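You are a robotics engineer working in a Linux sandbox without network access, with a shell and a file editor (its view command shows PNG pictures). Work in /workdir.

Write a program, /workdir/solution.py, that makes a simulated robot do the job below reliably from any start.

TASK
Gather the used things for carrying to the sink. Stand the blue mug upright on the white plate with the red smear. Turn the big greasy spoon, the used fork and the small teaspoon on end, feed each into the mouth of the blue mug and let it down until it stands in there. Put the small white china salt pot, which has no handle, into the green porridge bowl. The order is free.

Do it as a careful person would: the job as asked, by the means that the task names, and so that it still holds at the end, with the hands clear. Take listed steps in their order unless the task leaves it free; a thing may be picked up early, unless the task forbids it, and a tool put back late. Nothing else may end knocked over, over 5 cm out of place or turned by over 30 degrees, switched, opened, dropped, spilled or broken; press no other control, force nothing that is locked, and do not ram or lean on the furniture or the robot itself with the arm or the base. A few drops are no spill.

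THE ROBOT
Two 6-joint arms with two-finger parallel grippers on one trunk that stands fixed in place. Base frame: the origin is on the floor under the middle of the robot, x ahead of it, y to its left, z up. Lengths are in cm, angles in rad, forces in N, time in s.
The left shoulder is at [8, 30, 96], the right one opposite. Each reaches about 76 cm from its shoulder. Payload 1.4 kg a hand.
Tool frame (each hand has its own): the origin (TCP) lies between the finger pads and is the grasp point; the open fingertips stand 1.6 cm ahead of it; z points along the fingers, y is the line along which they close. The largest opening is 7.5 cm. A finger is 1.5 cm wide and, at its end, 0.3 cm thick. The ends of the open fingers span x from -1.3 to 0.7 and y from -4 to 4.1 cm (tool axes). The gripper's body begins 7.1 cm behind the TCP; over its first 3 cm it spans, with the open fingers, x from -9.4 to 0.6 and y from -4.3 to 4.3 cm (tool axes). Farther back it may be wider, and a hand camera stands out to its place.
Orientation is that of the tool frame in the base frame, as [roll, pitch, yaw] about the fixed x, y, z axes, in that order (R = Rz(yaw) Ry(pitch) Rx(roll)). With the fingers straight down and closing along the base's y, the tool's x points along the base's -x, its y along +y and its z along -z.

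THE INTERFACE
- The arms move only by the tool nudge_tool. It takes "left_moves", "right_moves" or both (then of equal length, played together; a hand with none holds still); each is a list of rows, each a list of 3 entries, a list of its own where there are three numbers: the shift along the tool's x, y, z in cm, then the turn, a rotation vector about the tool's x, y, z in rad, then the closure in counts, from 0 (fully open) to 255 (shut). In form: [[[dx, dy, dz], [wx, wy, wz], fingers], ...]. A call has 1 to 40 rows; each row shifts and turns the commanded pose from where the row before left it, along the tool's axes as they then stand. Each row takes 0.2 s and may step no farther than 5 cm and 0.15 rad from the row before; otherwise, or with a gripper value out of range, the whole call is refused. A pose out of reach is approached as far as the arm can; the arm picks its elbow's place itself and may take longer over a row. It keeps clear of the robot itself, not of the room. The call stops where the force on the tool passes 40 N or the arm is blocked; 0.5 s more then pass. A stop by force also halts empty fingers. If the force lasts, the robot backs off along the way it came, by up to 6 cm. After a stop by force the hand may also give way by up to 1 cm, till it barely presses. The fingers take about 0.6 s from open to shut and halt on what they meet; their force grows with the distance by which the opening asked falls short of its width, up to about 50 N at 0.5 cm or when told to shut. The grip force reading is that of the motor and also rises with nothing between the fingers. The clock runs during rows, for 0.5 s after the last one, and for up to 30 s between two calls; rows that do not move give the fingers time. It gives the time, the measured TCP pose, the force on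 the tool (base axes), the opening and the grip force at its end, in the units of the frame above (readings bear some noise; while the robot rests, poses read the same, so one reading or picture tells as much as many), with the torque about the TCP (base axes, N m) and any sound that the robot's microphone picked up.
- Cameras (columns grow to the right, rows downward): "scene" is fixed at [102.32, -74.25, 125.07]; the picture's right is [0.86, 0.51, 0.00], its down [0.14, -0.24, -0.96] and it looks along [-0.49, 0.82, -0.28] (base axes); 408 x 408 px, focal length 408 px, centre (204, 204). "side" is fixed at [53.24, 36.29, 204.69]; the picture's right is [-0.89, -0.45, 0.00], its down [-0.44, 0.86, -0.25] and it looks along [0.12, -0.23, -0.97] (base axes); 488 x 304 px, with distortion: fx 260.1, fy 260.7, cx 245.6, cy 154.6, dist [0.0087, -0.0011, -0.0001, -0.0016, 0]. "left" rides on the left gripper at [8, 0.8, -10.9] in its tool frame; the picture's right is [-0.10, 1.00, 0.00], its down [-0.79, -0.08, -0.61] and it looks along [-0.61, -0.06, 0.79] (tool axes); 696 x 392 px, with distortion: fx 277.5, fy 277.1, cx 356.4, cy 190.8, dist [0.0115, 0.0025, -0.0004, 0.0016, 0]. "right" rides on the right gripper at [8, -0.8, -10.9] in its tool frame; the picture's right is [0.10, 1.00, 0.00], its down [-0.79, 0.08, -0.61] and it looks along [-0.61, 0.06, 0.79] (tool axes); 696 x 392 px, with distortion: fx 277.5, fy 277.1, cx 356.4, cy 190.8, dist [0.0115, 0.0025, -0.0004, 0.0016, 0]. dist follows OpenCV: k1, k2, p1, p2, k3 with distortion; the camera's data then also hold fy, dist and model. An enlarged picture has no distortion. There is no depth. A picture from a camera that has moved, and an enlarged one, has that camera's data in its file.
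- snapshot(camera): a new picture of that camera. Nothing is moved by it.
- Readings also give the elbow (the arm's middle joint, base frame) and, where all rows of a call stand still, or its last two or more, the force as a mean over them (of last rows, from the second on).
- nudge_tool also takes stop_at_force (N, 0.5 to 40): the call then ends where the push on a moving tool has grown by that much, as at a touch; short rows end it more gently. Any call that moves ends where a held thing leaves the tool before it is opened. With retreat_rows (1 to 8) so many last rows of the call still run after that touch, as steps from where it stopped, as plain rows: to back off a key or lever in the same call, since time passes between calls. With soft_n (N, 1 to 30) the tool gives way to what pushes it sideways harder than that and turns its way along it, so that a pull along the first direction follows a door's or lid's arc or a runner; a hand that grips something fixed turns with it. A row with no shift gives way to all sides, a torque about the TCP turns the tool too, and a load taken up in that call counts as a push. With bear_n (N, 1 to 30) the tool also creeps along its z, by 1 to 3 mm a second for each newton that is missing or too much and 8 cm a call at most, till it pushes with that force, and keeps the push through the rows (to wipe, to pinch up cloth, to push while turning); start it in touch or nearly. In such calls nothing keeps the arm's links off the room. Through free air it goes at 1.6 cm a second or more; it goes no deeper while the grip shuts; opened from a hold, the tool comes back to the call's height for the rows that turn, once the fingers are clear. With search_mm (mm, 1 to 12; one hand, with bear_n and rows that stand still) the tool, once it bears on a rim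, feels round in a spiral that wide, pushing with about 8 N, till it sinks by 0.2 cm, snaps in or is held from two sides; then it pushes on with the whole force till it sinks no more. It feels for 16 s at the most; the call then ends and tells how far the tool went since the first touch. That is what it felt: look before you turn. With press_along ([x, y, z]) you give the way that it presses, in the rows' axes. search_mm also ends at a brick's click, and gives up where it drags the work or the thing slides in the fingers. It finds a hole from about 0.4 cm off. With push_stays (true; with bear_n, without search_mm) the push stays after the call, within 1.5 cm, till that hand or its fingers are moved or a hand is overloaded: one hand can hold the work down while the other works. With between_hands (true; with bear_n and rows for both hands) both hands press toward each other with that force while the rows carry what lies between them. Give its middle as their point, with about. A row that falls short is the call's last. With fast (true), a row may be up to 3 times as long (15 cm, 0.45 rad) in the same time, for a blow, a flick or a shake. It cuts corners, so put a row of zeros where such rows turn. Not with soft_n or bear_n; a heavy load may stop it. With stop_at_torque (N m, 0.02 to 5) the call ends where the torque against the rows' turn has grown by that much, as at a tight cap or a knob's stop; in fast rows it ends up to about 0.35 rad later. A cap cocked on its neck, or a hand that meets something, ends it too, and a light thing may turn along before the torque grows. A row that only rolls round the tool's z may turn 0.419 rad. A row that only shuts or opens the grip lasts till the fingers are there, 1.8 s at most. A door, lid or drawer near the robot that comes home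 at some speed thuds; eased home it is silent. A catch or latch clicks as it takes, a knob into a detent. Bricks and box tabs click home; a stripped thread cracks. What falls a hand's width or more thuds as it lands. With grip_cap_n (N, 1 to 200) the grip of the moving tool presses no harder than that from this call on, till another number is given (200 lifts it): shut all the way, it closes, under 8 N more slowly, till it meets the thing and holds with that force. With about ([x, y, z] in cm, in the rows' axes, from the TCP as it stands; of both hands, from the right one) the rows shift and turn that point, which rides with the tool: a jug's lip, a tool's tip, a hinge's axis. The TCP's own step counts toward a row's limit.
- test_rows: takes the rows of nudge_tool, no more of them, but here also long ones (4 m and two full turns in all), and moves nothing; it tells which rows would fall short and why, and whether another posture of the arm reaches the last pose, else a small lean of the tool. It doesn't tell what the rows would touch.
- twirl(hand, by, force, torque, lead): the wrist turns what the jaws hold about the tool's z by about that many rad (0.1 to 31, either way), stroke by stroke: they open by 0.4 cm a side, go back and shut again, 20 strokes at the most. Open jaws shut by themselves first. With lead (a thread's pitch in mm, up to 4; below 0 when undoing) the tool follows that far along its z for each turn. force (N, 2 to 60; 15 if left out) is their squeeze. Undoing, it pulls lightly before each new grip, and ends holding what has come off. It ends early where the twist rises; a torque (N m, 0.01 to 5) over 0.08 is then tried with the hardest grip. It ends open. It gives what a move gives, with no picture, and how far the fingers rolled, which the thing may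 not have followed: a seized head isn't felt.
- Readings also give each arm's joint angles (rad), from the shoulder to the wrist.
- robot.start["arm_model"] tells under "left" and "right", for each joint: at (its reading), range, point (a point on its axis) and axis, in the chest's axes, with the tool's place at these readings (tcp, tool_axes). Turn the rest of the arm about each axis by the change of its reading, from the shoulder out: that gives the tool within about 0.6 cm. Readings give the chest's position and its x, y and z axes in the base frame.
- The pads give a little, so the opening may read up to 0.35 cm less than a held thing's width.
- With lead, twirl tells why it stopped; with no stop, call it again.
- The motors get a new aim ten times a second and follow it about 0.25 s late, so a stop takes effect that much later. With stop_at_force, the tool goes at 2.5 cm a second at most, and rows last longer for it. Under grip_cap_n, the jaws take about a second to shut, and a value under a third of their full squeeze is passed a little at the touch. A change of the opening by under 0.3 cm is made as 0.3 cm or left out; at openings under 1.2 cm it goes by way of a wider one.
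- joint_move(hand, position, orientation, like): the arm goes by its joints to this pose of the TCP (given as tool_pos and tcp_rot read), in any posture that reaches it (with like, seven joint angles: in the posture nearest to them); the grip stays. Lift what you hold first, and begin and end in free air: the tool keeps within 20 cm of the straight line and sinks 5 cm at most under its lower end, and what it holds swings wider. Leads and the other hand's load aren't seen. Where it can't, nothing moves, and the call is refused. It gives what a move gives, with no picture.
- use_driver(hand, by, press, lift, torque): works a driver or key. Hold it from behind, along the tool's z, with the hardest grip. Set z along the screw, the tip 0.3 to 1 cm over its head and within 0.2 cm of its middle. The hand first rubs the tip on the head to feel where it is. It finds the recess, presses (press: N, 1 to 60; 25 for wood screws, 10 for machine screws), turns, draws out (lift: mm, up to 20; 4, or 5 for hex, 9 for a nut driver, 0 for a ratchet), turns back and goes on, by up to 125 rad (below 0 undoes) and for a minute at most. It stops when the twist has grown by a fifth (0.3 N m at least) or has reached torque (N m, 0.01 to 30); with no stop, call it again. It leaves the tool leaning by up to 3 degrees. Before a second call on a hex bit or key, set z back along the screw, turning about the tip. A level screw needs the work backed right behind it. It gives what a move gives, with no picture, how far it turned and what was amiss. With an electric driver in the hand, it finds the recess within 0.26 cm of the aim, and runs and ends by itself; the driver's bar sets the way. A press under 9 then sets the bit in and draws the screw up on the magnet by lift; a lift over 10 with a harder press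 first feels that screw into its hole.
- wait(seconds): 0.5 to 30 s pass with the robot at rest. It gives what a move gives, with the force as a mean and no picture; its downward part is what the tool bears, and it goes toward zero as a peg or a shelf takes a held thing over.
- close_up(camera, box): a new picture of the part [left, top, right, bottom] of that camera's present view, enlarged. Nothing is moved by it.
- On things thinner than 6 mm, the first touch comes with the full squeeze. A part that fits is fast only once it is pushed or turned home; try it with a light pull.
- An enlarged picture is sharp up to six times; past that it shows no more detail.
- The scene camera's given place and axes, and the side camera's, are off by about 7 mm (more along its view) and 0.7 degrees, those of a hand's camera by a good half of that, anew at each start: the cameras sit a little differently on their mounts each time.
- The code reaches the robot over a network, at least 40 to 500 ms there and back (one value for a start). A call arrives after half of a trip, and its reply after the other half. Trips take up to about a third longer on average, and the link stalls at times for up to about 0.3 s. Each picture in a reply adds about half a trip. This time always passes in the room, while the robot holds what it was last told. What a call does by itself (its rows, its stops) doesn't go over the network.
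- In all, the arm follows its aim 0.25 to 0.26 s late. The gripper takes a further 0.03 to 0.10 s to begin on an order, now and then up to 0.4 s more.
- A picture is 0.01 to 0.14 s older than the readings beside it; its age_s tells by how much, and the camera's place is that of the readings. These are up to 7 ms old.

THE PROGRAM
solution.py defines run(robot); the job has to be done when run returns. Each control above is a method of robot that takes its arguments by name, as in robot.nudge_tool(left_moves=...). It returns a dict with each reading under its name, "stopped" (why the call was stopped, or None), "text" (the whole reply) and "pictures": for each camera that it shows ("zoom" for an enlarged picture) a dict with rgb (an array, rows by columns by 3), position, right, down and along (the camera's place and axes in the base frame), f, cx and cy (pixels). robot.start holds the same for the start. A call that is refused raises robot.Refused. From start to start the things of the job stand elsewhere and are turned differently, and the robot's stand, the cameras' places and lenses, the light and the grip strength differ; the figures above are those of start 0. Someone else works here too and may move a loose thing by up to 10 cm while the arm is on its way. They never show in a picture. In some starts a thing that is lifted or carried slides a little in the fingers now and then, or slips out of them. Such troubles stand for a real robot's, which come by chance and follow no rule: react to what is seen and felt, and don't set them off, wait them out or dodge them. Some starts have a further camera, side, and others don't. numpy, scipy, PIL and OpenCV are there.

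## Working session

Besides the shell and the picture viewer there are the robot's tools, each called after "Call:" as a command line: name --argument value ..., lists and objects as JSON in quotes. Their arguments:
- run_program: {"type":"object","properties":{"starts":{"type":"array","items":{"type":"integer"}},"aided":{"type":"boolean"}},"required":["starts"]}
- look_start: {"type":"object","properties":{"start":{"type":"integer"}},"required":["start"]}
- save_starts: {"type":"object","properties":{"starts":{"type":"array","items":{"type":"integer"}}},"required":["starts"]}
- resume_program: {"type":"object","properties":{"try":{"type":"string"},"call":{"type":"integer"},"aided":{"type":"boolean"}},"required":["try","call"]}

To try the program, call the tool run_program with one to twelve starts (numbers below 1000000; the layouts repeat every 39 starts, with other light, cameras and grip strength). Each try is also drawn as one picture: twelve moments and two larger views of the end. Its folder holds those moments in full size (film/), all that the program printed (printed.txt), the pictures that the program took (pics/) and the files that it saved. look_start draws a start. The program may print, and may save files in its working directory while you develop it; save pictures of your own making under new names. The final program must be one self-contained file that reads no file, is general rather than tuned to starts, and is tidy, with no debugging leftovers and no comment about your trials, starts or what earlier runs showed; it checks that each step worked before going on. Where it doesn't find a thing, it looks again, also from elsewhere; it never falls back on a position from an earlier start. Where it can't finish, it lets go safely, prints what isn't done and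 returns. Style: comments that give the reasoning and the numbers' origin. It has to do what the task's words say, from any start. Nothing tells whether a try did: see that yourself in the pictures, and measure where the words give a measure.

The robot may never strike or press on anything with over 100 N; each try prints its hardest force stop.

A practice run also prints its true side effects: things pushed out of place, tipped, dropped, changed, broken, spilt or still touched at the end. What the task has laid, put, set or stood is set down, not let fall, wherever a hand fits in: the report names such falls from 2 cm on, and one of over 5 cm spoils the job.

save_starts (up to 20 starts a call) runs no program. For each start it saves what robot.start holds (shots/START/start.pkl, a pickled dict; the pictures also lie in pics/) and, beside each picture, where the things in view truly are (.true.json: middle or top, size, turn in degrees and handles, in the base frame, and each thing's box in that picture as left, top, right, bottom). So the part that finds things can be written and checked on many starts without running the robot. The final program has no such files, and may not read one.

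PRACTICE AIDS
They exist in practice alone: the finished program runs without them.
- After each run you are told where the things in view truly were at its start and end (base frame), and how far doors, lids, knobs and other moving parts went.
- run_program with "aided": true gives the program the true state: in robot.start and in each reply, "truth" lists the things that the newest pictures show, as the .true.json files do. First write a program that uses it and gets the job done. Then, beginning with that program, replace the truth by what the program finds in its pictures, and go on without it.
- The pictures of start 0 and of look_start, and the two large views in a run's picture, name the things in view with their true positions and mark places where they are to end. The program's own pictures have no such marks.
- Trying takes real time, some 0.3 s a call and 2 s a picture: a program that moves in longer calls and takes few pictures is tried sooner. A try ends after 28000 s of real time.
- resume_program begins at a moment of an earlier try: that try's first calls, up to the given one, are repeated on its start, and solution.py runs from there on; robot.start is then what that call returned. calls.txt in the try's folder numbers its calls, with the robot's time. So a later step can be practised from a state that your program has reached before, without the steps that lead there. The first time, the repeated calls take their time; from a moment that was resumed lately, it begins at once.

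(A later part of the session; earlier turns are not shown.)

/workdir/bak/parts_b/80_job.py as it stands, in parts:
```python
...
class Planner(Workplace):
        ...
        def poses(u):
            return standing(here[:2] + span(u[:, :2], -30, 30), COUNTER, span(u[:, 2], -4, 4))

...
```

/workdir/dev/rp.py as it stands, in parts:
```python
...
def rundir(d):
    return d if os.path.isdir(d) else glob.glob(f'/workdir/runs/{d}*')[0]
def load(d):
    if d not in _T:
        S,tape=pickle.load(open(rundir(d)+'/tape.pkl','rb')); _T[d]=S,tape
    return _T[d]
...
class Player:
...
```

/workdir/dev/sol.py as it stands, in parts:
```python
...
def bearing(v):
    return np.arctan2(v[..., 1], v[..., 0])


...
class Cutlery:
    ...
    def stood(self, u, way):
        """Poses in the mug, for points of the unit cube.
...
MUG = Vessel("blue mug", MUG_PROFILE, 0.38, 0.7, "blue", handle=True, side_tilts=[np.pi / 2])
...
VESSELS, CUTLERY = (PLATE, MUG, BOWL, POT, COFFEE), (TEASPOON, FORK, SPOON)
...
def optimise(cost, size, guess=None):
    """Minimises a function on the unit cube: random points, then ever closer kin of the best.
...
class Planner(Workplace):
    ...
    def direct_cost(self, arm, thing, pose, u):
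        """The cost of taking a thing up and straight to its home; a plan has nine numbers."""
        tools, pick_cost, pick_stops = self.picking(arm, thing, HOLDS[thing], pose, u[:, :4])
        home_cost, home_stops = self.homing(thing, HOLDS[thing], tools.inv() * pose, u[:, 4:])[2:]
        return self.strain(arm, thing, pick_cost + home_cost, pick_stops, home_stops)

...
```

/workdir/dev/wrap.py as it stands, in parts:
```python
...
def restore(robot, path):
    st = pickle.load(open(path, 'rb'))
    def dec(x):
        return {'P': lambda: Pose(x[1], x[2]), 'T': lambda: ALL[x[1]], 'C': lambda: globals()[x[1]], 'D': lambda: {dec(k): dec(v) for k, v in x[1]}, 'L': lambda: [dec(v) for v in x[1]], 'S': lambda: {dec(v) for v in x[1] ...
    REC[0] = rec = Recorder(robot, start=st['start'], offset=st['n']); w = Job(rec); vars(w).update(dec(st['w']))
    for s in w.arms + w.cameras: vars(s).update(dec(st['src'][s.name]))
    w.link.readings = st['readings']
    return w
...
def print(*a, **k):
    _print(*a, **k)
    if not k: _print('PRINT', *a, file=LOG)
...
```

```bash
cd /workdir; sed -n 1636,1665p solution.py; echo ......; sed -n 1290,1315p solution.py; echo ......; sed -n 2040,2305p solution.py
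```

```text
        self.fruitless[thing] += 1
        raise Setback(f"the {thing.name} cannot be found")

    def find_in_mug(self, thing, way, views, before=()):
        """Notes a missing piece as being in the mug if a handle shows there that did not before.

        `way` is the bearing toward which it should lean.
        """
        mug, handle = self.poses[MUG], thing.edges[thing.edges[:, 0, 0] < thing.size - MUG.height]

        def loss(u):
            poses = mug * thing.stood(u, way - mug.yaw)
            seen = {view: view.sees(poses(handle[:, 0])) for view in (*views, *before)}
            shown = {view: (view.support(handle, poses, 0.15) * seen[view]).mean(-1) for view in seen}
            new = sum(shown[view] for view in views) - sum(np.maximum(shown[view], 0) for view in before)
            # A view in which the robot hides the handle has no say, but one view alone is less sure.
            return np.zeros(len(u)) - new / np.maximum(sum(seen[view].mean(-1) for view in views), 1.3)

        cost, u = optimise(loss, 5)
        if -cost > (SURE + CLEAR) / 2:
            self.in_mug[thing] = thing.stood(u[None], way - mug.yaw)[0]
            self.missing.discard(thing)
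            del self.poses[thing]

    def confirm(self, thing, views):
        """Checks that a thing is still about where it was. Gives its pose as the working hand has it.

        Its height is left a little free, as the hand may be higher or lower than it is thought.
        """
        old = self.poses[thing]
......

    def room(self, arm, without=None, floor=COUNTER, near=50, partner_at=None, berth=4):
        """The room for an arm: `near` around the arms' bases, and as far as the things of the job."""
        partner = self.partner(arm)
        bounds = [each.base + circle(near, 0, 16) for each in self.arms] + self.extent
        # The trunk: a mast between the shoulders, and the bench that they stand on.
        balls = [vec(-4, 0, np.arange(90, 150, 5), 6), vec(*grid([-2, 8], np.arange(-35, 36, 7)), 84, 8),
                 vec(*arm.base[:2], [92, 97], 6), vec(*self.clutter.T, 1.5)]
        # Balls miss the corners of the housings, so the other arm gets a wide berth.
        balls += [partner.balls(q, partner.gap) + [0, 0, 0, berth] for q in partner_at or [partner.joints]]
        if partner.load:
            balls.append(carry_balls(partner.pose * partner.grasp, partner.load.balls))
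        if MUG in self.poses:
            for thing, pose in self.in_mug.items():
                handle = carry_balls(pose, thing.balls)
                balls.append(carry_balls(self.poses[MUG], handle[handle[:, 2] > MUG.height]))
        things = {thing: pose for thing, pose in self.poses.items() if thing is not without}
        return Room(np.vstack(bounds)[:, :2], things, np.vstack(balls), floor)

    @staticmethod
    def hand_room(arm, room, q, gap, tips=0):
        """Clearance of an arm at some joint angles, from the room and from itself."""
        balls = arm.balls(q, gap)
        hand, upper_arm = balls[..., :-LINK_COUNT, None, :], balls[..., None, -3:, :]
        apart = norm((hand - upper_arm)[..., :3]) - (hand + upper_arm)[..., 3]
        return np.minimum(room.clearance(balls[..., :-3, :], tips), apart.min((-1, -2)))
......
                     for attitude in attitudes for taker in takers]
            cost, u, attitude, taker = min(plans, key=lambda plan: plan[0])
            if cost < 2 * WORKABLE:
                return resting(u[None], attitude, taker)[1][0]
        raise Setback(f"there is no place to put the {thing.name} down")


# --------------------------------------------------------------------------------------------
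# The job
# --------------------------------------------------------------------------------------------

TRIES = 9  # For each thing. Putting it down to take it anew counts as one.
SEARCHES = 3  # A thing that so many searches all over the worktop have missed is given up.


class Job(Planner):
    def is_home(self, thing):
        if thing in CUTLERY:
            return thing in self.in_mug
        known, home = self.known(), HOMES[thing]
        if thing not in known or home not in known or (thing is MUG and known[MUG].toppled):
            return False
        # Up to 3.3 cm from the middle, the mug is on the plate's flat and the pot in the bowl.
        return norm((thing.level_frame(known[thing]).p - known[home].p)[:2]) < 3.3

    def take_hold(self, arm, thing, hold, tool):
        """Closes in on a thing and shuts the jaws on it.

        It may have been moved meanwhile, so there is a look from a safe height, and a last one
        from 4 cm off.
        """
        planned = self.poses[thing]
        way_out = hold.way_out(tool, planned)
        before = arm.ik(tool.shifted(way_out))[0]
        arm.open_to(hold.opening)
        rising = self.rising(arm, before)
        self.watch(arm, [rising[-1], before], planned(thing.hull))
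        if len(rising) > 2:
            self.travel(arm, rising[-1])
            self.confirm(thing, self.glance(planned(thing.hull)))
        self.travel(arm, before)
        arm.settle(tool.shifted(way_out), 0.5)
        seen = self.confirm(thing, self.glance(planned(thing.hull), arm))
        if thing in VESSELS and not planned.toppled:
            tool = tool.shifted(seen.p - planned.p)
        else:
            moved = (seen if thing in VESSELS else self.poses[thing]) * planned.inv()
            tool = Pose((moved * tool).p, rot(2, moved.turn()[2]) @ tool.R)
        arm.settle(tool.shifted(way_out), 0.25)
        arm.hold, arm.grasp = hold, tool.inv() * seen
        self.missing.add(thing)  # From here on a mishap may shift it.
        if thing in VESSELS:
            for share in (0.7, 0.35):  # A stretched arm first strays by up to 2 cm, and needs room for that.
                arm.move(tool.shifted(share * way_out), 0.3)
            arm.move(tool)
            arm.open_to(0)
        else:
            arm.move(tool.shifted(1.2 * UP))
            arm.touch_down(2, 1.8, then=[1.8, 1.8, 1.8, 0, 0, 0, 0])
        if not arm.grips():
            raise Setback(f"the {thing.name} is not between the jaws")
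        arm.load, arm.grasp, arm.taken_from = thing, arm.pose.inv() * seen, self.poses.pop(thing)
        self.missing.discard(thing)

    def pick_up(self, arm, thing, tool):
        self.take_hold(arm, thing, HOLDS[thing], tool)
        tool = arm.pose
        slide = self.plan_slide(arm, thing, tool * arm.grasp) if thing in CUTLERY else np.zeros(3)
        if slide.any():
            arm.move(tool.shifted(slide + 0.3 * UP), 0.3)
        arm.move(tool.shifted(slide + arm.hold.lift * UP), 0.4)  # The load makes the arm sag by over 1 cm.
        self.measure_load(arm, self.glance((arm.pose * arm.grasp)(thing.hull), arm))

    def draw_mug(self, arm, hold, tool, end):
        self.take_hold(arm, MUG, hold, tool)
        raised = arm.pose.shifted(hold.lift * UP)  # Just enough to take its weight off the worktop.
        arm.move(raised, 0.4)
        arm.glide(Pose(raised.p + end.p - tool.p, (end * tool.inv() * raised).R), 0.7)
        if hold.lift:
            arm.touch_down(3, hold.lift + 0.5)
        self.release(arm, COUNTER)

    def measure_load(self, arm, views):
        """Finds how the load sits in the jaws; it may have slid or turned in them."""
        thing, tool, fits = arm.load, arm.pose, []
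        if not arm.grips():
            raise Setback(f"the {thing.name} is no longer between the jaws")
        frame, guesses = arm.hold.seats(thing, arm.grasp, arm.gap)
        for guess in guesses:
            for widen in (1, 2.5):
                for view in views:
                    view.locate()
                spread = widen * np.array(arm.hold.slack)
                pose, score = track(thing, tool * guess, views, spread, tool * frame)
                fits.append((score - 0.02 * (widen - 1), pose, [view.pose for view in views]))
                if score > CLEAR + 0.05:
                    break
        score, pose, places = max(fits, key=lambda fit: fit[0])
        for view, place in zip(views, places):
            view.pose = place
        if score > SURE:
            arm.grasp = tool.inv() * pose
        elif thing in CUTLERY:  # China cannot have moved far while the jaws' gap is right.
            raise Setback(f"the {thing.name} cannot be made out in the hand")

    def lower(self, arm, goal, feel, short):
        """Lowers the load, the last `feel` cm by touch. It may come to bear up to `short` too high."""
        thing, above = arm.load, arm.pose
        arm.move(goal.shifted(feel * UP) * arm.grasp.inv(), 0.25)
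        for force in (3, 4) if thing is MUG else (1, 2):  # The mug weighs about 3 N.
            arm.touch_down(force, feel)
            feel = (arm.pose * arm.grasp).p[2] - goal.p[2]
            if feel < 0.5:
                break
        if feel > short:  # It bears on something else, unless it has slid down in the jaws.
            self.measure_load(arm, self.glance(goal(thing.hull), arm))
            if (arm.pose * arm.grasp).p[2] - goal.p[2] > short:
                arm.glide(above)
                raise Setback(f"the {thing.name} does not go down far enough")

    def release(self, arm, height):
        """Lets go of the load, and notes it as standing there at a height."""
        thing, pose, arm.load = arm.load, arm.pose * arm.grasp, None
        self.poses[thing] = standing(pose.p, height, pose.yaw)
        self.missing.add(thing)
        arm.let_go()

    def lay_aside(self, arm):
        thing, goal = arm.load, self.plan_rest(arm)
        above = goal.shifted(4 * UP)
        self.watch(arm, [arm.ik(above * arm.grasp.inv())[0]], goal(thing.hull))
        self.carry(arm, above)
        self.lower(arm, goal, 2.5, 2.5)
        self.release(arm, COUNTER)
        self.rested.add(thing)
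        if goal.toppled:
            self.poses[thing] = goal
        self.confirm(thing, self.glance(goal(thing.hull), arm))

    def put_in(self, arm):
        """Takes the load over its home, measures both there, and lets it down."""
        thing, home = arm.load, HOMES[arm.load]
        self.fed |= home is MUG
        cost, plan, goal, above = self.plan_homing(arm)
        for look in range(4):
            if cost > BEARABLE:
                return self.lay_aside(arm)
            if look and norm(above(thing.hull) - (arm.pose * arm.grasp)(thing.hull)).max() < 1.5:
                break
            scene = np.vstack([self.poses[home](home.hull), above(thing.hull)])
            if look == 0:
                self.watch(arm, [arm.ik(pose * arm.grasp.inv())[0] for pose in (goal, above)], scene)
            self.carry(arm, above)
            arm.settle(above * arm.grasp.inv(), 0.4)
            views = self.glance(scene, arm)
            self.measure_load(arm, views)
            self.confirm(home, views)
            cost, plan, goal, above = self.plan_homing(arm, plan)
        else:
            raise Setback(f"the {thing.name} does not stay put in the hand")
        arm.settle(above * arm.grasp.inv(), 0.25)
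        if thing in VESSELS:
            self.lower(arm, goal, 2.0, 1.5)
        else:
            # A head may lodge on those that are in already. Then other spots are tried, with more grace.
            self.tried.append(goal(thing.tip)[0])
            self.lower(arm, goal, 7.0, min(1.0 + 0.5 * len(self.tried), 3.5))
            self.tried.clear()
        self.release(arm, self.poses[home].p[2] + home.floor)
        self.rise(arm)
        after = self.glance(np.vstack([self.poses[home](home.hull), goal(thing.hull)]), arm)
        self.confirm(thing if thing in VESSELS else MUG, after)
        if thing in CUTLERY:
            still = ([view for view in group if view.source is not arm] for group in (after, views))
            self.find_in_mug(thing, goal.yaw + np.pi, *still)

    def bring(self, thing, misses):
        """One try at bringing a thing home, or at least nearer to that."""
        arm = next((arm for arm in self.arms if arm.load), None)
        if arm and misses >= 2:
            return self.lay_aside(arm)
        for each in (HOMES[thing], thing):
            if each in self.missing:
                self.seek(each)
        if self.is_home(thing):
            return
        if arm and thing in CUTLERY and not self.is_home(MUG):
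            return self.lay_aside(arm)
        if arm is None:
            grasp = self.plan_grasp(thing)
            if grasp is None:
                if thing is MUG and (draw := self.plan_draw()):
                    return self.draw_mug(*draw)
                self.missing.add(thing)  # It may have been seen wrongly.
                self.fruitless[thing] += 1
                raise Setback(f"no hand gets at the {thing.name}")
            arm, tool = grasp
            self.pick_up(arm, thing, tool)
        self.put_in(arm)

    def recover(self):
        """After a setback: notes a load that has slipped out, and takes empty hands out of the way."""
        for arm in self.arms:
            if arm.load:
                arm.open_to(0)
                if not arm.grips() or arm.hold is not HOLDS[arm.load]:
                    self.release(arm, COUNTER)
            elif arm.hold:
                arm.let_go()
        for arm in self.arms:
            if not arm.load:
                self.withdraw(arm)

    def finish(self):
        """Empties the hands and takes them clear, then looks whether the china is still in place."""
        for arm in self.arms:
            if arm.load and not self.attempt(self.lay_aside, arm) and arm.load:
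                self.attempt(arm.touch_down, 2, 10)  # The last resort: down onto whatever is below.
                self.attempt(self.release, arm, COUNTER)
            self.attempt(self.withdraw, arm)
        for thing in (POT, MUG):
            if self.is_home(thing):
                self.attempt(self.check_home, thing)

    def check_home(self, thing):
        points = np.vstack([self.poses[each](each.hull) for each in (thing, HOMES[thing])])
        self.confirm(thing, self.glance(points))

    def attempt(self, step, *arguments):
        try:
            step(*arguments)
            return True
        except Setback as setback:
            print(f"Setback: {setback}.")
        try:
            self.recover()
        except Setback as setback:
            print(f"Setback: {setback}.")
        return False

    def work(self):
        tries, misses = dict.fromkeys(HOMES, TRIES), 0

        def to_do():
            # The mug is carried best while it is empty, so the cutlery waits for it.
            return [thing for thing, home in HOMES.items() if tries[thing] > 0 and not self.is_home(thing)
                    and max(self.fruitless[thing], self.fruitless[home]) < SEARCHES
                    and (home is not MUG or self.is_home(MUG))]

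        while to_do():
            thing = next((arm.load for arm in self.arms if arm.load), to_do()[0])
            tries[thing] -= 1
            misses = 0 if self.attempt(self.bring, thing, misses) else misses + 1
            if not any(arm.load for arm in self.arms):
                misses = 0
            if not to_do() or tries[thing] <= 0:
                self.finish()


def run(robot):
    job = Job(robot)
    if job.attempt(job.survey) or job.attempt(job.survey):
        job.work()
    for thing, home in HOMES.items():
        if not job.is_home(thing):
            where = "onto" if home is PLATE else "into"
```

```bash
cd /workdir; cat dev/t_mouth.py | head -50; cat dev/build.sh; for s in 435 437; do echo == $s; awk '{print $1,$2,$4}' runs/035_start$s/calls.txt | sed -n 150,330p | awk '{printf "%s:%s:%s ", $1,$2,substr($3,1,5)}'; echo; done
```

```text
from rp import *
import json
from PIL import Image
class Src:
    def __init__(s,n): s.name=n
    def camera_pose(s,g): return g
def pv(run,name):
    j=json.load(open(f'/workdir/runs/{run}/pics/{name}.json')); j['rgb']=np.array(Image.open(f'/workdir/runs/{run}/pics/{name}.png').convert('RGB'))
    return View(Src(name),j)
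if __name__=='__main__':
    ims=[]
    for run,names in (('031_start412','109_zoom 110_zoom 111_zoom 113_zoom 190_zoom 191_zoom 192_zoom 193_zoom 195_zoom 196_zoom 197_zoom 198_zoom 268_zoom 269_zoom 270_zoom 271_zoom 290_zoom 291_zoom 292_zoom 293_zoom 215_zoom 216_zoom 217_zoom 218_right'),):
        for n in names.split():
            v=pv(run,n); im=v.rgb.copy(); im=cv2.resize(im,(int(im.shape[1]*230/im.shape[0]),230)); cv2.putText(im,n,(2,14),0,0.5,(255,0,0),1); ims.append(im)
    sheet(ims,4,'m.png',230)
#!/bin/bash
# build.sh [experiment file]: joins the parts; with an experiment, adds the recorder and it
cd /workdir
cat parts/*.py > dev/sol.py
if [ -n "$1" ]; then cat parts/*.py dev/wrap.py dev/$1 > solution.py; else cp dev/sol.py solution.py; fi
== 435
150:286.7:snaps 151:292.4:nudge 152:299.4:nudge 153:299.7:snaps 154:302.8:nudge 155:303.1:snaps 156:309.9:nudge 157:326.8:nudge 158:332.0:nudge 159:338.6:nudge 160:338.9:close 161:339.3:close 162:339.7:close 163:340.1:close 164:342.7:nudge 165:343.0:close 166:343.4:close 167:343.8:close 168:344.2:close 169:346.0:nudge 170:347.2:nudge 171:348.4:nudge 172:349.6:nudge 173:350.8:nudge 174:351.9:nudge 175:353.1:nudge 176:355.3:nudge 177:360.5:nudge 178:361.8:nudge 179:363.0:nudge 180:364.2:nudge 181:365.4:nudge 182:367.6:nudge 183:369.0:nudge 184:370.4:nudge 185:371.6:nudge 186:372.7:nudge 187:373.9:nudge 188:374.2:close 189:374.6:close 190:375.1:close 191:375.5:snaps 192:384.1:nudge 193:389.5:nudge 194:390.7:nudge 195:391.0:close 196:391.4:close 197:391.8:close 198:392.2:snaps 199:398.6:nudge 200:400.0:nudge 201:401.2:nudge 202:402.4:nudge 203:403.6:nudge 204:406.0:nudge 205:412.2:nudge 206:413.6:nudge 207:416.1:nudge 208:418.3:nudge 209:418.6:close 210:419.0:close 211:419.4:close 212:419.8:close 213:424.5:nudge 214:429.1:nudge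 215:429.3:close 216:429.7:close 217:430.2:close 218:430.6:close 219:435.1:nudge 220:435.3:snaps 221:443.9:nudge 222:444.2:snaps 223:450.8:nudge 224:456.5:nudge 225:456.8:snaps 226:463.6:nudge 227:463.9:snaps 228:469.1:nudge 229:479.1:close 230:479.4:close 231:479.8:close 232:480.2:close 233:485.3:nudge 234:485.6:snaps 235:490.1:nudge 236:490.4:snaps 237:493.8:nudge 238:494.1:snaps 239:502.1:nudge 240:502.4:snaps 241:509.1:nudge 242:513.3:nudge 243:513.6:snaps 244:516.8:nudge 245:517.1:snaps 246:523.8:nudge 247:524.1:snaps 248:527.2:nudge 249:527.5:snaps 250:533.4:nudge 251:545.5:close 252:545.9:close 253:546.7:close 254:547.1:close 255:547.5:close 256:548.0:close 257:548.4:close 258:548.7:close 259:549.1:close 260:553.7:nudge 261:554.0:snaps 262:556.9:nudge 263:557.2:snaps 264:560.1:nudge 265:560.4:snaps 266:564.3:nudge 267:564.6:snaps 268:570.6:nudge 269:570.8:snaps 270:574.6:nudge 271:574.9:snaps 272:578.8:nudge 273:579.1:snaps 274:581.8:nudge 275:582.1:snaps 276:589.0:nudge 277:593.6:nudge 278:593.8:snaps 279:597.2:nudge 280:597.4:snaps 281:601.6:nudge 282:601.9:snaps 283:608.1:nudge 284:608.4:snaps 285:612.5:nudge 286:612.8:snaps 287:616.7:nudge 288:640.1:close 289:640.5:close 290:641.4:close 291:641.9:close 292:642.3:close 293:642.7:close 294:643.1:close 295:643.5:close 296:644.0:close 297:647.1:nudge 298:647.4:snaps 299:652.7:nudge 300:653.0:snaps 301:656.3:nudge 302:656.6:snaps 303:660.7:nudge 304:661.0:snaps 305:667.1:nudge 306:667.4:snaps 307:671.2:nudge 308:671.5:snaps 309:675.2:nudge 310:675.5:snaps 311:680.8:nudge 312:686.0:nudge 313:686.3:snaps 314:691.6:nudge 315:695.0:nudge 316:695.3:snaps 317:698.6:nudge 318:698.9:snaps 319:703.2:nudge 320:703.5:snaps 321:707.5:nudge 322:707.7:snaps 323:715.7:nudge 324:716.0:snaps 325:719.1:nudge 326:719.4:snaps 327:724.1:nudge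 328:749.2:close 329:749.7:close 330:750.5:close 
== 437
150:250.2:close 151:254.6:nudge 152:254.6:snaps 153:262.9:nudge 154:263.0:snaps 155:268.8:nudge 156:273.2:nudge 157:273.2:snaps 158:279.3:nudge 159:279.3:snaps 160:283.8:nudge 161:299.9:nudge 162:303.5:nudge 163:308.3:nudge 164:308.4:close 165:308.5:close 166:308.6:close 167:308.7:close 168:310.5:nudge 169:310.6:close 170:310.7:close 171:310.8:close 172:310.9:close 173:312.4:nudge 174:314.4:nudge 175:315.4:nudge 176:320.6:nudge 177:322.9:nudge 178:324.1:nudge 179:324.1:close 180:324.2:close 181:324.3:close 182:324.4:close 183:328.9:nudge 184:336.3:nudge 185:336.3:close 186:336.5:close 187:336.8:close 188:336.9:close 189:340.6:nudge 190:341.6:nudge 191:343.8:nudge 192:344.8:nudge 193:350.8:nudge 194:352.0:nudge 195:353.9:nudge 196:356.1:nudge 197:356.2:close 198:356.3:close 199:356.4:close 200:356.5:close 201:361.4:nudge 202:362.4:nudge 203:367.2:nudge 204:367.3:close 205:367.4:close 206:367.4:close 207:367.6:close 208:371.9:nudge 209:372.0:snaps 210:375.1:nudge 211:375.1:snaps 212:380.0:nudge 213:384.1:nudge 214:384.2:snaps 215:391.5:nudge 216:391.6:snaps 217:396.6:nudge 218:406.9:close 219:407.0:close 220:407.1:close 221:407.3:close 222:411.3:nudge 223:411.4:snaps 224:414.8:nudge 225:414.8:snaps 226:421.2:nudge 227:421.3:snaps 228:425.0:nudge 229:425.1:snaps 230:431.5:nudge 231:436.5:nudge 232:436.5:snaps 233:438.8:nudge 234:438.8:snaps 235:441.9:nudge 236:441.9:snaps 237:447.7:nudge 238:447.7:snaps 239:452.0:nudge 240:470.5:close 241:470.6:close 242:471.0:close 243:471.1:close 244:471.2:close 245:471.4:close 246:471.5:close 247:471.6:close 248:471.7:close 249:476.1:nudge 250:476.2:snaps 251:479.8:nudge 252:479.9:snaps 253:483.7:nudge 254:483.7:snaps 255:486.8:nudge 256:486.8:snaps 257:492.1:nudge 258:492.1:snaps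 259:497.6:nudge 260:497.6:snaps 261:500.4:nudge 262:500.5:snaps 263:503.9:nudge 264:504.0:snaps 265:510.4:nudge 266:514.6:nudge 267:514.7:snaps 268:517.9:nudge 269:518.0:snaps 270:521.6:nudge 271:521.7:snaps 272:524.5:nudge 273:524.6:snaps 274:530.1:nudge 275:530.2:snaps 276:534.8:nudge 277:534.9:snaps 278:539.5:nudge 279:562.0:close 280:562.2:close 281:562.6:close 282:562.7:close 283:562.8:close 284:562.9:close 285:563.0:close 286:563.1:close 287:563.2:close 288:563.3:close 289:566.4:nudge 290:566.5:snaps 291:572.1:nudge 292:572.1:snaps 293:576.4:nudge 294:576.4:snaps 295:579.1:nudge 296:579.2:snaps 297:586.9:nudge 298:587.0:snaps 299:590.3:nudge 300:590.3:snaps 301:593.8:nudge 302:593.8:snaps 303:597.9:nudge 304:598.0:snaps 305:604.0:nudge 306:608.5:nudge 307:608.6:snaps 308:610.8:nudge 309:610.9:snaps 310:616.8:nudge 311:616.8:snaps 312:621.0:nudge 313:621.1:snaps 314:624.4:nudge 315:624.5:snaps 316:627.9:nudge 317:628.0:snaps 318:633.2:nudge 319:633.3:snaps 320:638.1:nudge 321:664.9:close 322:665.0:close 323:665.4:close 324:665.5:close 325:665.6:close 326:665.7:close 327:665.8:close 328:665.9:close 329:666.0:close 330:666.1:close 
```

```bash
cd /workdir; for d in runs/033* runs/034_* runs/035_*; do stat -c '%y %n' $d/film.png | cut -c12-19,36-; done | sort | awk '{printf "%s %s; ", $1, $2}'; echo; stat -c '%y' bak/solution_034.py; cat dev/rp.py | head -70; ls runs/035_start435/pics/*.png | tail -8; ls runs/035_start437/pics/*.png | tail -8
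```

```text
00:00:00 runs/033_start412/film.png; 00:00:00 runs/034_start414/film.png; 00:00:00 runs/034_start415/film.png; 00:00:00 runs/034_start416/film.png; 00:00:00 runs/034_start417/film.png; 00:00:00 runs/034_start418/film.png; 00:00:00 runs/034_start419/film.png; 00:00:00 runs/034_start420/film.png; 00:00:00 runs/034_start421/film.png; 00:00:00 runs/034_start422/film.png; 00:00:00 runs/034_start423/film.png; 00:00:00 runs/034_start424/film.png; 00:00:00 runs/034_start425/film.png; 00:00:00 runs/035_start426/film.png; 00:00:00 runs/035_start427/film.png; 00:00:00 runs/035_start428/film.png; 00:00:00 runs/035_start429/film.png; 00:00:00 runs/035_start430/film.png; 00:00:00 runs/035_start431/film.png; 00:00:00 runs/035_start432/film.png; 00:00:00 runs/035_start433/film.png; 00:00:00 runs/035_start434/film.png; 00:00:00 runs/035_start435/film.png; 00:00:00 runs/035_start436/film.png; 00:00:00 runs/035_start437/film.png; 
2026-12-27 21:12:29.221643259 +0000
"""offline replay from a checkpoint: at(d, n) gives a Job as at checkpoint <= n and the views since"""
import os,sys,glob,pickle,time
src=open('/workdir/dev/sol.py').read()+open('/workdir/dev/wrap.py').read().replace("open('log.txt', 'w', buffering=1)","open(os.devnull,'w')")
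exec(compile(src,'sol.py','exec'))
np.set_printoptions(suppress=True,linewidth=200,precision=2)
_T={}
def rundir(d):
    return d if os.path.isdir(d) else glob.glob(f'/workdir/runs/{d}*')[0]
def load(d):
    if d not in _T:
        S,tape=pickle.load(open(rundir(d)+'/tape.pkl','rb')); _T[d]=S,tape
    return _T[d]
def decoded(r):
    for p in r.get('pictures',{}).values():
        if p['rgb'].ndim<3: p['rgb']=cv2.imdecode(p['rgb'],cv2.IMREAD_COLOR)
    return r
class Player:
    class Refused(Exception): pass
    def __init__(s,S): s.start=S; s.next=None
    def snapshot(s,**k): return s.next
    def close_up(s,**k): return s.next
def job(d,n):
    cks=[int(f.split('_')[-1][:-4]) for f in glob.glob(rundir(d)+'/ck_*.pkl')]
    c=max([x for x in cks if x<=n] or [min(cks)])
    S,tape=load(d); P=Player(S); w=restore(P,rundir(d)+f'/ck_{c}.pkl'); w.link.robot=P; w.d=d
    return w
def entry(w,n):
    S,tape=load(w.d); return tape[n-1-S.get('offset',0)]
def goto(w,n):
    S,tape=load(w.d); w.truth={}
    for name,k,r in tape[:n-S.get('offset',0)]:
        if 't' in r: w.link.readings=r
        for t in r.get('truth') or []: w.truth[t['name']]=t
def view(w,n):
    goto(w,n); name,k,r=entry(w,n); w.link.robot.next=decoded(r)
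    v=w.take({x.name:x for x in w.arms+w.cameras}[k['camera']],k.get('box')); v.index=n; return v
def true(w,thing):
    t=w.truth[NAMES[thing]]; a=np.radians(t['yaw']); c=np.array(t['centre'])
    if thing in(MUG,COFFEE): c=c-1.9*np.array([np.cos(a),np.sin(a),0])
    return standing(c,90,a)
def draw(im,v,segs,col=(255,0,0),k=1):
    for a,b in v.project(segs):
        if abs(a).max()<5000 and abs(b).max()<5000: cv2.line(im,tuple(((a+.5)*k*16-8).astype(int)),tuple(((b+.5)*k*16-8).astype(int)),col,1,cv2.LINE_AA,4)
def overlay(v,items,k=1,mask=True):
    im=cv2.resize(v.rgb,None,fx=k,fy=k,interpolation=cv2.INTER_CUBIC)
    if mask:
        m=cv2.resize(v.free,None,fx=k,fy=k,interpolation=0); im[(m==0)&(cv2.dilate(m,np.ones((3,3)))>0)]=(255,0,255)
    for th,p,col in items:
        o=th.outline(p.inv()(v.pose.p[None])[0]); s=v.shows(th,p(o.mean(1))); draw(im,v,p(o[s].reshape(-1,3)).reshape(-1,2,3),col,k)
    return im
def sheet(ims,cols,name='m.png',h=392):
    ims=[cv2.resize(i,(int(i.shape[1]*h/i.shape[0]),h),interpolation=cv2.INTER_AREA) for i in ims]
    rows=[np.hstack(ims[i:i+cols]) for i in range(0,len(ims),cols)]; W=max(r.shape[1] for r in rows)
    cv2.imwrite('/workdir/dev/'+name,np.vstack([np.pad(r,((0,0),(0,W-r.shape[1]),(0,0))) for r in rows])[...,::-1])
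runs/035_start435/pics/502_zoom.png
runs/035_start435/pics/503_zoom.png
runs/035_start435/pics/504_zoom.png
runs/035_start435/pics/507_zoom.png
runs/035_start435/pics/508_zoom.png
runs/035_start435/pics/509_zoom.png
runs/035_start435/pics/510_zoom.png
runs/035_start435/pics/511_zoom.png
runs/035_start437/pics/515_zoom.png
runs/035_start437/pics/516_zoom.png
runs/035_start437/pics/517_zoom.png
runs/035_start437/pics/522_zoom.png
runs/035_start437/pics/523_zoom.png
runs/035_start437/pics/524_zoom.png
runs/035_start437/pics/525_zoom.png
runs/035_start437/pics/526_zoom.png
```

```bash
cd /workdir; grep -n "^class View" -A95 solution.py | sed -n 1,130p; grep -n "def glance" -A28 solution.py; grep -n "^SURE\|^CLEAR" solution.py; sed -n 1905,1960p solution.py
```

```text
483:class View:
484-    """A picture, undistorted, and how deep one can see at each pixel before the robot is in the way."""
485-
486-    def __init__(self, source, picture):
487-        self.source, self.given, self.rgb = source, picture_pose(picture), picture["rgb"]
488-        self.focal = np.array([picture["f"], picture.get("fy", picture["f"])])
489-        self.centre = np.array([picture["cx"], picture["cy"]]) - 0.5
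490-        self.depth = np.full(self.rgb.shape[:2], 1000, np.float32)
491-        if "dist" in picture:
492-            lens = np.r_[np.c_[np.diag(self.focal), self.centre], [[0, 0, 1]]]
493-            self.rgb, self.depth = (cv2.undistort(image, lens, np.array(picture["dist"], float))
494-                                    for image in (self.rgb, self.depth))
495-        self.depth = cv2.erode(self.depth, np.ones((7, 7)), borderValue=0)
496-        self.vessels = {}  # Where china stood when the picture was taken; it hides things too.
497-        self.fields = {}
498-        self.doubt = 0.5  # How far the view may be off sideways, as the working hand has it.
499-        self.locate()
500-
501-    @property
502-    def free(self):
503-        return (self.depth > 500).astype(np.uint8)
504-
505-    def locate(self):
506-        self.pose = self.source.camera_pose(self.given)
507-
508-    def project(self, points):
509-        local = (points - self.pose.p) @ self.pose.R
510-        uv = local[..., :2] / np.maximum(local[..., 2:], 0.5) * self.focal + self.centre
511-        return np.where(local[..., 2:] > 0.5, uv, -1e4)
512-
513-    def rays(self, uv):
514-        flat = (uv - self.centre) / self.focal
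515-        return vec(flat[..., 0], flat[..., 1], 1)
516-
517-    def on_level(self, uv, z):
518-        rays = self.rays(uv) @ self.pose.R.T
519-        return self.pose.p + rays * (z - self.pose.p[2]) / np.minimum(rays[..., 2:], -1e-3)
520-
521-    def scale(self, point):
522-        """Pixels to the centimetre at a point."""
523-        return self.focal[0] / np.maximum((point - self.pose.p) @ self.pose.R[:, 2], 0.5)
524-
525-    def may_show(self, points, radius):
526-        half = np.array(self.rgb.shape[1::-1]) / 2
527-        return (np.abs(self.project(points) - half) - half).max(-1) < 2 * radius * self.scale(points)
528-
529-    def sees(self, points):
530-        depth = (points - self.pose.p) @ self.pose.R[:, 2]
531-        return sample(self.depth, self.project(points)) > np.maximum(depth, 1)
532-
533-    def shows(self, thing, points):
534-        """Like `sees`, but minds the walls of vessels other than the thing itself."""
535-        way = self.pose.p - points
536-        shares = np.minimum(np.arange(0, 45, 0.7) / norm(way)[:, None], 1)
537-        rays = points[:, None] + way[:, None] * shares[..., None]
538-        seen = self.sees(points)
539-        for vessel, pose in self.vessels.items():
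540-            if vessel is not thing:
541-                seen &= ~vessel.crossed_by(pose.inv()(rays))
542-        return seen
543-
544-    def hide_hull(self, points, pad):
545-        uv = np.clip(self.project(points), -1e4, 1e4)
546-        if uv.min() > -1e4:
547-            hull = cv2.convexHull(uv.round().astype(np.int32))
548-            cv2.fillConvexPoly(self.depth, hull, 0)
549-            cv2.polylines(self.depth, [hull], True, 0, 2 * pad)
550-
551-    def hide_balls(self, balls):
552-        drawn, scales = np.full_like(self.depth, 1000), self.scale(balls[:, :3])
553-        for k in np.argsort(scales):
554-            uv, size = self.project(balls[k, :3]), scales[k] * (1.1 * balls[k, 3] + 0.45)
555-            if np.abs(uv).max() < 3000 and size < 400:
556-                cv2.circle(drawn, uv.round().astype(int).tolist(), int(size), self.focal[0] / scales[k], -1)
557-        self.depth = np.minimum(self.depth, drawn)
558-
559-    def field(self, level):
560-        """The edge field, widened about twofold at each level for a wider capture."""
561-        if level not in self.fields:
562-            if level == 0:
563-                self.fields[0] = edge_field(self.rgb) * (self.depth > 0)[..., None]
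564-            else:
565-                self.fields[level] = blur(self.field(0), 0.7 * 2 ** level) * 1.7 ** level
566-        return self.fields[level]
567-
568-    def support(self, outline, poses, reach=0.0):
569-        """How well each piece of an outline lies on an edge, for each of the poses."""
570-        ends = self.project(poses(outline.reshape(-1, 3))).astype(np.float32)
571-        first, second = ends[..., 0::2, :], ends[..., 1::2, :]
572-        dx, dy = np.moveaxis(second - first, -1, 0)
573-        pixels = reach * self.scale(poses.p.reshape(-1, 3)[0])
574-        field = sample(self.field(int(np.clip(np.log2(pixels + 1e-3), 0, 4))), (first + second) / 2)
575-        return (field[..., 0] * (dx * dx - dy * dy) + field[..., 1] * 2 * dx * dy) / (
576-            dx * dx + dy * dy + 1e-6)
577-
578-
1429:    def glance(self, points, worker=None):
1430-        """Views of some points and 3 cm around them, from all cameras as they stand."""
1431-        around = np.vstack([points + way for way in circle(3.0, 0, 4)])
1432-        views = [view for source in self.cameras + self.arms if (view := self.zoom(source, around))]
1433-        for view in views:
1434-            if view.source is worker:  # It is fixed to the jaws, whatever errors the arm has.
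1435-                view.doubt = 0.15
1436-        return views
1437-
1438-    def tiles(self, camera, area):
1439-        """Up to six enlarged views that cover an area of the worktop at 9 pixels to the cm."""
1440-        view, views = camera.preview(), []
1441-        size = np.array(view.rgb.shape[1::-1])
1442-        area = area[view.sees(area)]
1443-        uv, left = view.project(area), np.ones(len(area), bool)
1444-        halves = size / 2 / np.clip(9 / view.scale(area), 1, 6)[:, None]
1445-        middles = np.clip(uv, halves, size - halves)
1446-        covers = (np.abs(uv - middles[:, None]) < 0.96 * halves[:, None]).all(-1)
1447-        while len(views) < 6 and left.sum() > 0.04 * len(area):
1448-            k = (covers & left).sum(1).argmax()
1449-            left &= ~covers[k]
1450-            box = np.r_[middles[k] - halves[k], middles[k] + halves[k]]
1451-            views.append(self.take(camera, box.round().astype(int).tolist()))
1452-        return views
1453-
1454-    def viewpoints(self, arm, room, points, steepest, farthest):
1455-        """Random postures that are clear, and how well the hand's camera sees each point from each."""
1456-
1457-        def covers(eyes, points):
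1249:SURE, CLEAR = 0.24, 0.37  # A thing that is there scores 0.3 to 0.7 on its outline, a chance fit 0.1 to 0.2.
        stops = [(tools.shifted(way), hold.opening, None) for way in (0, hold.way_out(tools, goals))]
        return stops + [(tools.shifted(way), hold.widths[0] + 1, goals.shifted(way)) for way in ways]

    def homing(self, thing, hold, grasps, u):
        """Poses for a thing in its home and 3 cm over its rim, their costs, and the stops on the way."""
        home = HOMES[thing]
        floor, rise = self.poses[home].p + home.floor * UP, (home.height - home.floor + 3) * UP
        off = vec(*span(u[:, :2], -1, 1).T, 0)
        if thing in VESSELS:
            # Leaning a little, or off the middle, brings a far home within reach. The bowl's
            # bottom is flat for 0.9 cm around the pot's foot, and then rises by one in two.
            room, slope, lean = (1.5, 0, 0.08) if thing is MUG else (2.5, 0.5, 0.26)
            leans, off = Pose.of(vec(0, 0, 0, *span(u[:, 2:4], -lean, lean).T, 0)), room * off
            raised = 0.8 * thing.radius * np.sin(leans.tilt) + slope * np.maximum(norm(off) - 0.9, 0)
            goals = Pose(floor + off + vec(0, 0, raised), leans.R @ rot(2, span(u[:, 4], -4, 4)))
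            cost = (norm(off) / 1.6) ** 2 + (leans.tilt / lean) ** 2
            ways = [UP + share * (rise - UP + 0.8 * off) for share in (0, 0.4, 0.7, 1)]
        else:
            # Head down, or its weight would lever a long piece out over the rim. All lean away
            # from the robot, and each stands nearer than the last, so that they nest.
            swerve, lean = span(u[:, 2], -1.0, 1.0), span(u[:, 3], 0.1, 0.45)
            away = rot(2, bearing(floor) + swerve)
            foot = off * [1.2, 1.5, 0] - [0.3 + 0.9 * len(self.in_mug), 0, 0]
            goals = placed(away @ rot(1, lean + np.pi / 2) @ rot(0, span(u[:, 4], -4, 4)),
                           thing.point(thing.size), floor + (away @ foot[..., None])[..., 0])
            cost = swerve ** 2 + ((lean - 0.25) / 0.25) ** 2 + 0.7 * off[:, 0] ** 2
            for spot in self.tried:
                cost += 5 * np.exp(-(norm(goals(thing.tip)[:, 0] - spot) / 1.3) ** 2)
            ways = [1.6 * UP, 4 * UP, 7.5 * UP, rise]
        return goals, goals.shifted(ways[-1]), cost, self.lowering(hold, grasps, goals, ways)

    def picking_cost(self, arm, thing, pose, u):
        """The cost of just taking a thing up; a plan has four numbers."""
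        return self.strain(arm, thing, *self.picking(arm, thing, HOLDS[thing], pose, u)[1:])

    def direct_cost(self, arm, thing, pose, u):
        """The cost of taking a thing up and straight to its home; a plan has nine numbers."""
        tools, pick_cost, pick_stops = self.picking(arm, thing, HOLDS[thing], pose, u[:, :4])
        home_cost, home_stops = self.homing(thing, HOLDS[thing], tools.inv() * pose, u[:, 4:])[2:]
        return self.strain(arm, thing, pick_cost + home_cost, pick_stops, home_stops)

    def plan_grasp(self, thing):
        """Arm and tool pose that lead straight home, or else any that take the thing up, or None."""
        pose, hold, plans = self.poses[thing], HOLDS[thing], []
        # Putting cutlery down to take it anew can pay, but only once. China gains little by it.
        limit = BEARABLE if thing in self.rested else WORKABLE
        detour = 6 if thing in CUTLERY and thing not in self.rested else limit
        for arm in self.arms:
            cost, u = optimise(lambda u: self.picking_cost(arm, thing, pose, u), 4)
            if cost < WORKABLE:
                plans.append((cost + detour, arm, u))
                cost, u = optimise(lambda u: self.direct_cost(arm, thing, pose, u), 9)
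                plans += [(cost, arm, u[:4])] * bool(cost < limit)
        if not plans:
            return None
        _, arm, u = min(plans, key=lambda plan: plan[0])
```

```bash
cd /workdir; ls -d runs/*/tape.pkl | tail -25 | sed 's/runs\///; s/\/tape.pkl//' | tr '\n' ' '; echo; sed -n 1,200p dev/wrap.py | grep -n "def restore" -A22; grep -n "def plan_homing" -A22 solution.py; grep -n "def strain" -A40 solution.py; grep -n "^WORKABLE\|^BEARABLE\|WORKABLE, " solution.py; nproc
```

```text
028_start187 028_start192 028_start193 028_start194 028_start195 028_start198 029_start116 029_start160 029_start161 029_start183 029_start81 029_start90 030_start162 030_start164 030_start165 030_start167 030_start169 030_start170 030_start172 030_start173 030_start176 030_start237 030_start276 030_start315 033_start412 
71:def restore(robot, path):
72-    st = pickle.load(open(path, 'rb'))
73-    def dec(x):
74-        return {'P': lambda: Pose(x[1], x[2]), 'T': lambda: ALL[x[1]], 'C': lambda: globals()[x[1]], 'D': lambda: {dec(k): dec(v) for k, v in x[1]}, 'L': lambda: [dec(v) for v in x[1]], 'S': lambda: {dec(v) for v in x[1]}, 'V': lambda: x[1]}[x[0]]()
75-    REC[0] = rec = Recorder(robot, start=st['start'], offset=st['n']); w = Job(rec); vars(w).update(dec(st['w']))
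76-    for s in w.arms + w.cameras: vars(s).update(dec(st['src'][s.name]))
77-    w.link.readings = st['readings']
78-    return w
79-MID = {MUG: (1.9, 0, 4.72), COFFEE: (1.9, 0, 4.72), PLATE: (0, 0, 1), BOWL: (0, 0, 3.4), POT: (0, 0, 3.7), FORK: (0, 0, 1.1), SPOON: (0, 0, .9), TEASPOON: (0, 0, .7)}
80-def truth_of(thing, pose=None):
81-    t = REC[0].truth.get(NAMES[thing])
82-    if t and pose: return 'ERR %s y%s t%s' % ((pose(np.array([MID[thing]]))[0] - t['centre']).round(1), t['yaw'], t.get('tilt'))
83-    return '' if not t else 'TRUE %s y%s t%s' % (t['centre'], t['yaw'], t.get('tilt'))
84-traced(Arm, 'touch_down', after=lambda s, *a: 'at %s gap %.2f' % (ps(s.pose), s.gap))
85-traced(Arm, 'settle', after=lambda s, goal, *a: 'off %s %.1f' % ((s.pose.p - goal.p).round(2), np.degrees(norm((s.pose.inv() * goal).turn()))))
86-def _fim(self, thing, way, views, before=(), f=Job.find_in_mug):
87-    QUIET[0] = 1; f(self, thing, way, views, before); QUIET[0] = 0
88-    if thing in self.in_mug:
89-        p = self.poses[MUG] * self.in_mug[thing]; log('  ' * DEPTH[0] + 'in mug %.2f before %.2f' % (_presence0(thing, p, views), _presence0(thing, p, before)), truth_of(thing, p))
90-    else: log('NOT IN MUG', thing.name, truth_of(thing))
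91-Job.find_in_mug = _fim; _presence0 = presence
92-traced(Job, 'plan_grasp', 'plan_draw', 'take_hold', 'draw_mug', 'finish', 'plan_slide', 'plan_rest', 'pick_up', 'put_in', 'lay_aside', 'seek', 'watch', 'withdraw', 'recover')
93-traced(Job, 'plan_homing')
1998:    def plan_homing(self, arm, guess=None):
1999-        """Cost, plan, and the poses in and over its home, for a load as it is held."""
2000-
2001-        def homing(u):
2002-            goals, aboves, cost, stops = self.homing(arm.load, arm.hold, arm.grasp, u)
2003-            return self.strain(arm, arm.load, cost, [], stops), goals, aboves
2004-
2005-        cost, u = optimise(lambda u: homing(u)[0], 5, guess)
2006-        _, goals, aboves = homing(u[None])
2007-        return cost, u, goals[0], aboves[0]
2008-
2009-    def plan_rest(self, arm):
2010-        """A pose on bare worktop for a load, from which one of the hands can take it home."""
2011-        thing, here = arm.load, (arm.pose * arm.grasp).p
2012-        cells = np.ones(MAP.shape[:2], bool)
2013-        cells[tuple(map_cell(self.stone).astype(int).T[::-1])] = False
2014-        unknown = (ndimage.distance_transform_edt(cells) / MAP_SCALE).astype(np.float32)
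2015-
2016-        def resting(u, attitude, taker):
2017-            rests = standing(here[:2] + span(u[:, :2], -30, 30), COUNTER, span(u[:, 2], -4, 4)) * attitude
2018-            if not taker:  # Held askew, a thing may have to be put down askew.
2019-                roll = np.pi if thing in CUTLERY else 0.3
2020-                rests = rests * Pose(R=rot(1, span(u[:, 3], -0.3, 0.3)) @ rot(0, span(u[:, 4], -roll, roll)))
1865:    def strain(self, arm, thing, cost, stops, home_stops=()):
1866-        """Adds the cost of joints near their limits and of tight room to that of some plans.
1867-
1868-        Room is costly to test, so that only the likelier plans are. Only at a thing's home may
1869-        the hand go among the handles in the mug, where it slowly feels its way.
1870-        """
1871-        room, wary = self.room(arm, without=thing, partner_at=[PARKED]), len(stops) * (thing is not MUG)
1872-        stops = [*stops, *home_stops]
1873-        solved = [arm.ik(tools) for tools, _, _ in stops]
1874-        cost = cost + barrier(np.min([margin for _, margin in solved], 0) / 0.04)
1875-        likely = np.argsort(cost + 2 * RANDOM.random(len(cost)))[:250]
1876-        hand, load = np.full((2, len(likely)), np.inf)
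1877-        for k, ((q, _), (_, gap, poses)) in enumerate(zip(solved, stops)):
1878-            hand = np.minimum(hand, self.hand_room(arm, room, q[likely], gap, TIP_COUNT))
1879-            if k < wary:
1880-                hand = np.minimum(hand, self.sheaf_room(arm.balls(q[likely], gap)))
1881-            if poses is not None:
1882-                balls = carry_balls(poses[likely], thing.balls)
1883-                load = np.minimum(load, room.clearance(balls, len(thing.balls)))
1884-        total = cost + 1000
1885-        total[likely] = cost[likely] + barrier(hand / 0.5) + barrier(load / 0.4)
1886-        return total
1887-
1888-    def picking(self, arm, thing, hold, pose, u):
1889-        """Tool poses for taking a thing up, their costs, and the stops on the way."""
1890-        # The hand comes from the arm's side, or from above if the thing lies on its side.
1891-        coming = np.where(np.asarray(pose.toppled)[..., None], -UP, pose.p - arm.base)
1892-        heading = bearing((coming[..., None, :] @ pose.R)[..., 0, :])
1893-        tools, cost = hold.tools(thing, pose, heading, self.ground, u)
1894-        if thing in VESSELS:  # Beside a toppled thing, jaws that are not level may dig in.
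1895-            bottom = pose(thing.hull)[..., 2].min(-1)
1896-            spare = hold.spare(tools, lambda points: points[..., 2] - bottom[..., None])
1897-            cost = cost + pose.toppled * ((tools.R[:, 2, 1] / 0.5) ** 2 + barrier(spare / 0.4))
1898-        ways = (0, hold.way_out(tools, pose), hold.lift * UP)
1899-        return tools, cost, [(tools.shifted(way), hold.opening, None) for way in ways]
1900-
1901-    @staticmethod
1902-    def lowering(hold, grasps, goals, ways):
1903-        """The stops on the way to some goals, and on the way out."""
1904-        tools = goals * grasps.inv()
1905-        stops = [(tools.shifted(way), hold.opening, None) for way in (0, hold.way_out(tools, goals))]
1857:WORKABLE = 9.0  # Plans that cost more than this have a joint or a clearance near its limit.
1858:BEARABLE = 12.6  # So much is put up with once a plan is under way, or if there is no other.
2
```

```bash
cd /workdir/dev; cat > t_lean.py <<'E'
from rp import *
QUIET[0]=1
for d in sys.argv[1:]:
    S,tape=load(d); P=Player(S)
    for c in sorted(int(f.split('_')[-1][:-4]) for f in glob.glob(rundir(d)+'/ck_*.pkl')):
        try: w=restore(P,rundir(d)+f'/ck_{c}.pkl')
        except Exception as e: print(d,c,'restore',repr(e)[:80]); break
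        if len(w.in_mug)==1 and not any(a.load for a in w.arms) and not w.missing&set(CUTLERY):
            first=next(iter(w.in_mug)); mug=w.poses[MUG]; keep=w.in_mug[first]
            out=[]
            for label,turn in (('as is',None),('toward',np.pi),('toward-0.5',np.pi-0.5),('toward+0.5',np.pi+0.5)):
                w.in_mug[first]=keep if turn is None else first.stood(np.full((1,5),.5),bearing(mug.p)+turn-mug.yaw)[0]
                for th in CUTLERY:
                    if th in w.poses:
                        out.append((label,th.name,round(min(optimise(lambda u:w.direct_cost(a,th,w.poses[th],u),9)[0] for a in w.arms),1)))
            print(d,c,mug.p.round(0),first.name,out,flush=True)
            break
E
(timeout 170 python3 t_lean.py 030_start162 030_start164 030_start165 030_start167 > a.txt 2>&1 &) ; timeout 170 python3 t_lean.py 030_start169 030_start170 030_start172 030_start173 > b.txt 2>&1; sleep 3; cat a.txt b.txt
```

```text
030_start162 210 [55.  2. 91.] fork [('as is', 'teaspoon', np.float64(2.1)), ('as is', 'big spoon', np.float64(1.2)), ('toward', 'teaspoon', np.float64(2.4)), ('toward', 'big spoon', np.float64(1.2)), ('toward-0.5', 'teaspoon', np.float64(2.3)), ('toward-0.5', 'big spoon', np.float64(1.2)), ('toward+0.5', 'teaspoon', np.float64(2.7)), ('toward+0.5', 'big spoon', np.float64(1.2))]
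030_start164 163 [ 47. -11.  91.] fork [('as is', 'teaspoon', np.float64(1.9)), ('as is', 'big spoon', np.float64(2.3)), ('toward', 'teaspoon', np.float64(2.1)), ('toward', 'big spoon', np.float64(2.5)), ('toward-0.5', 'teaspoon', np.float64(2.1)), ('toward-0.5', 'big spoon', np.float64(2.4)), ('toward+0.5', 'teaspoon', np.float64(2.2)), ('toward+0.5', 'big spoon', np.float64(2.5))]
030_start165 151 [52. -1. 91.] fork [('as is', 'teaspoon', np.float64(16.2)), ('as is', 'big spoon', np.float64(3.7)), ('toward', 'teaspoon', np.float64(25.5)), ('toward', 'big spoon', np.float64(4.5)), ('toward-0.5', 'teaspoon', np.float64(8.9)), ('toward-0.5', 'big spoon', np.float64(3.8)), ('toward+0.5', 'teaspoon', np.float64(17.0)), ('toward+0.5', 'big spoon', np.float64(4.3))]
030_start167 204 [57.  5. 91.] fork [('as is', 'teaspoon', np.float64(2.1)), ('as is', 'big spoon', np.float64(13.0)), ('toward', 'teaspoon', np.float64(2.6)), ('toward', 'big spoon', np.float64(25.8)), ('toward-0.5', 'teaspoon', np.float64(2.4)), ('toward-0.5', 'big spoon', np.float64(20.8)), ('toward+0.5', 'teaspoon', np.float64(3.1)), ('toward+0.5', 'big spoon', np.float64(27.6))]
030_start169 181 [58.  0. 91.] fork [('as is', 'teaspoon', np.float64(15.1)), ('as is', 'big spoon', np.float64(1.3)), ('toward', 'teaspoon', np.float64(13.8)), ('toward', 'big spoon', np.float64(1.3)), ('toward-0.5', 'teaspoon', np.float64(15.3)), ('toward-0.5', 'big spoon', np.float64(1.2)), ('toward+0.5', 'teaspoon', np.float64(21.3)), ('toward+0.5', 'big spoon', np.float64(1.4))]
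030_start170 224 [48.  5. 91.] fork [('as is', 'teaspoon', np.float64(5.5)), ('as is', 'big spoon', np.float64(1.1)), ('toward', 'teaspoon', np.float64(30.5)), ('toward', 'big spoon', np.float64(1.2)), ('toward-0.5', 'teaspoon', np.float64(13.5)), ('toward-0.5', 'big spoon', np.float64(1.2)), ('toward+0.5', 'teaspoon', np.float64(11.3)), ('toward+0.5', 'big spoon', np.float64(1.3))]
030_start172 152 [53. -0. 91.] fork [('as is', 'teaspoon', np.float64(1.6)), ('as is', 'big spoon', np.float64(2.2)), ('toward', 'teaspoon', np.float64(1.8)), ('toward', 'big spoon', np.float64(2.5)), ('toward-0.5', 'teaspoon', np.float64(1.8)), ('toward-0.5', 'big spoon', np.float64(2.2)), ('toward+0.5', 'teaspoon', np.float64(1.9)), ('toward+0.5', 'big spoon', np.float64(2.3))]
030_start173 153 [48. -8. 91.] fork [('as is', 'teaspoon', np.float64(7.8)), ('as is', 'big spoon', np.float64(1.4)), ('toward', 'teaspoon', np.float64(15.5)), ('toward', 'big spoon', np.float64(1.5)), ('toward-0.5', 'teaspoon', np.float64(9.2)), ('toward-0.5', 'big spoon', np.float64(1.5)), ('toward+0.5', 'teaspoon', np.float64(20.4)), ('toward+0.5', 'big spoon', np.float64(1.7))]
```

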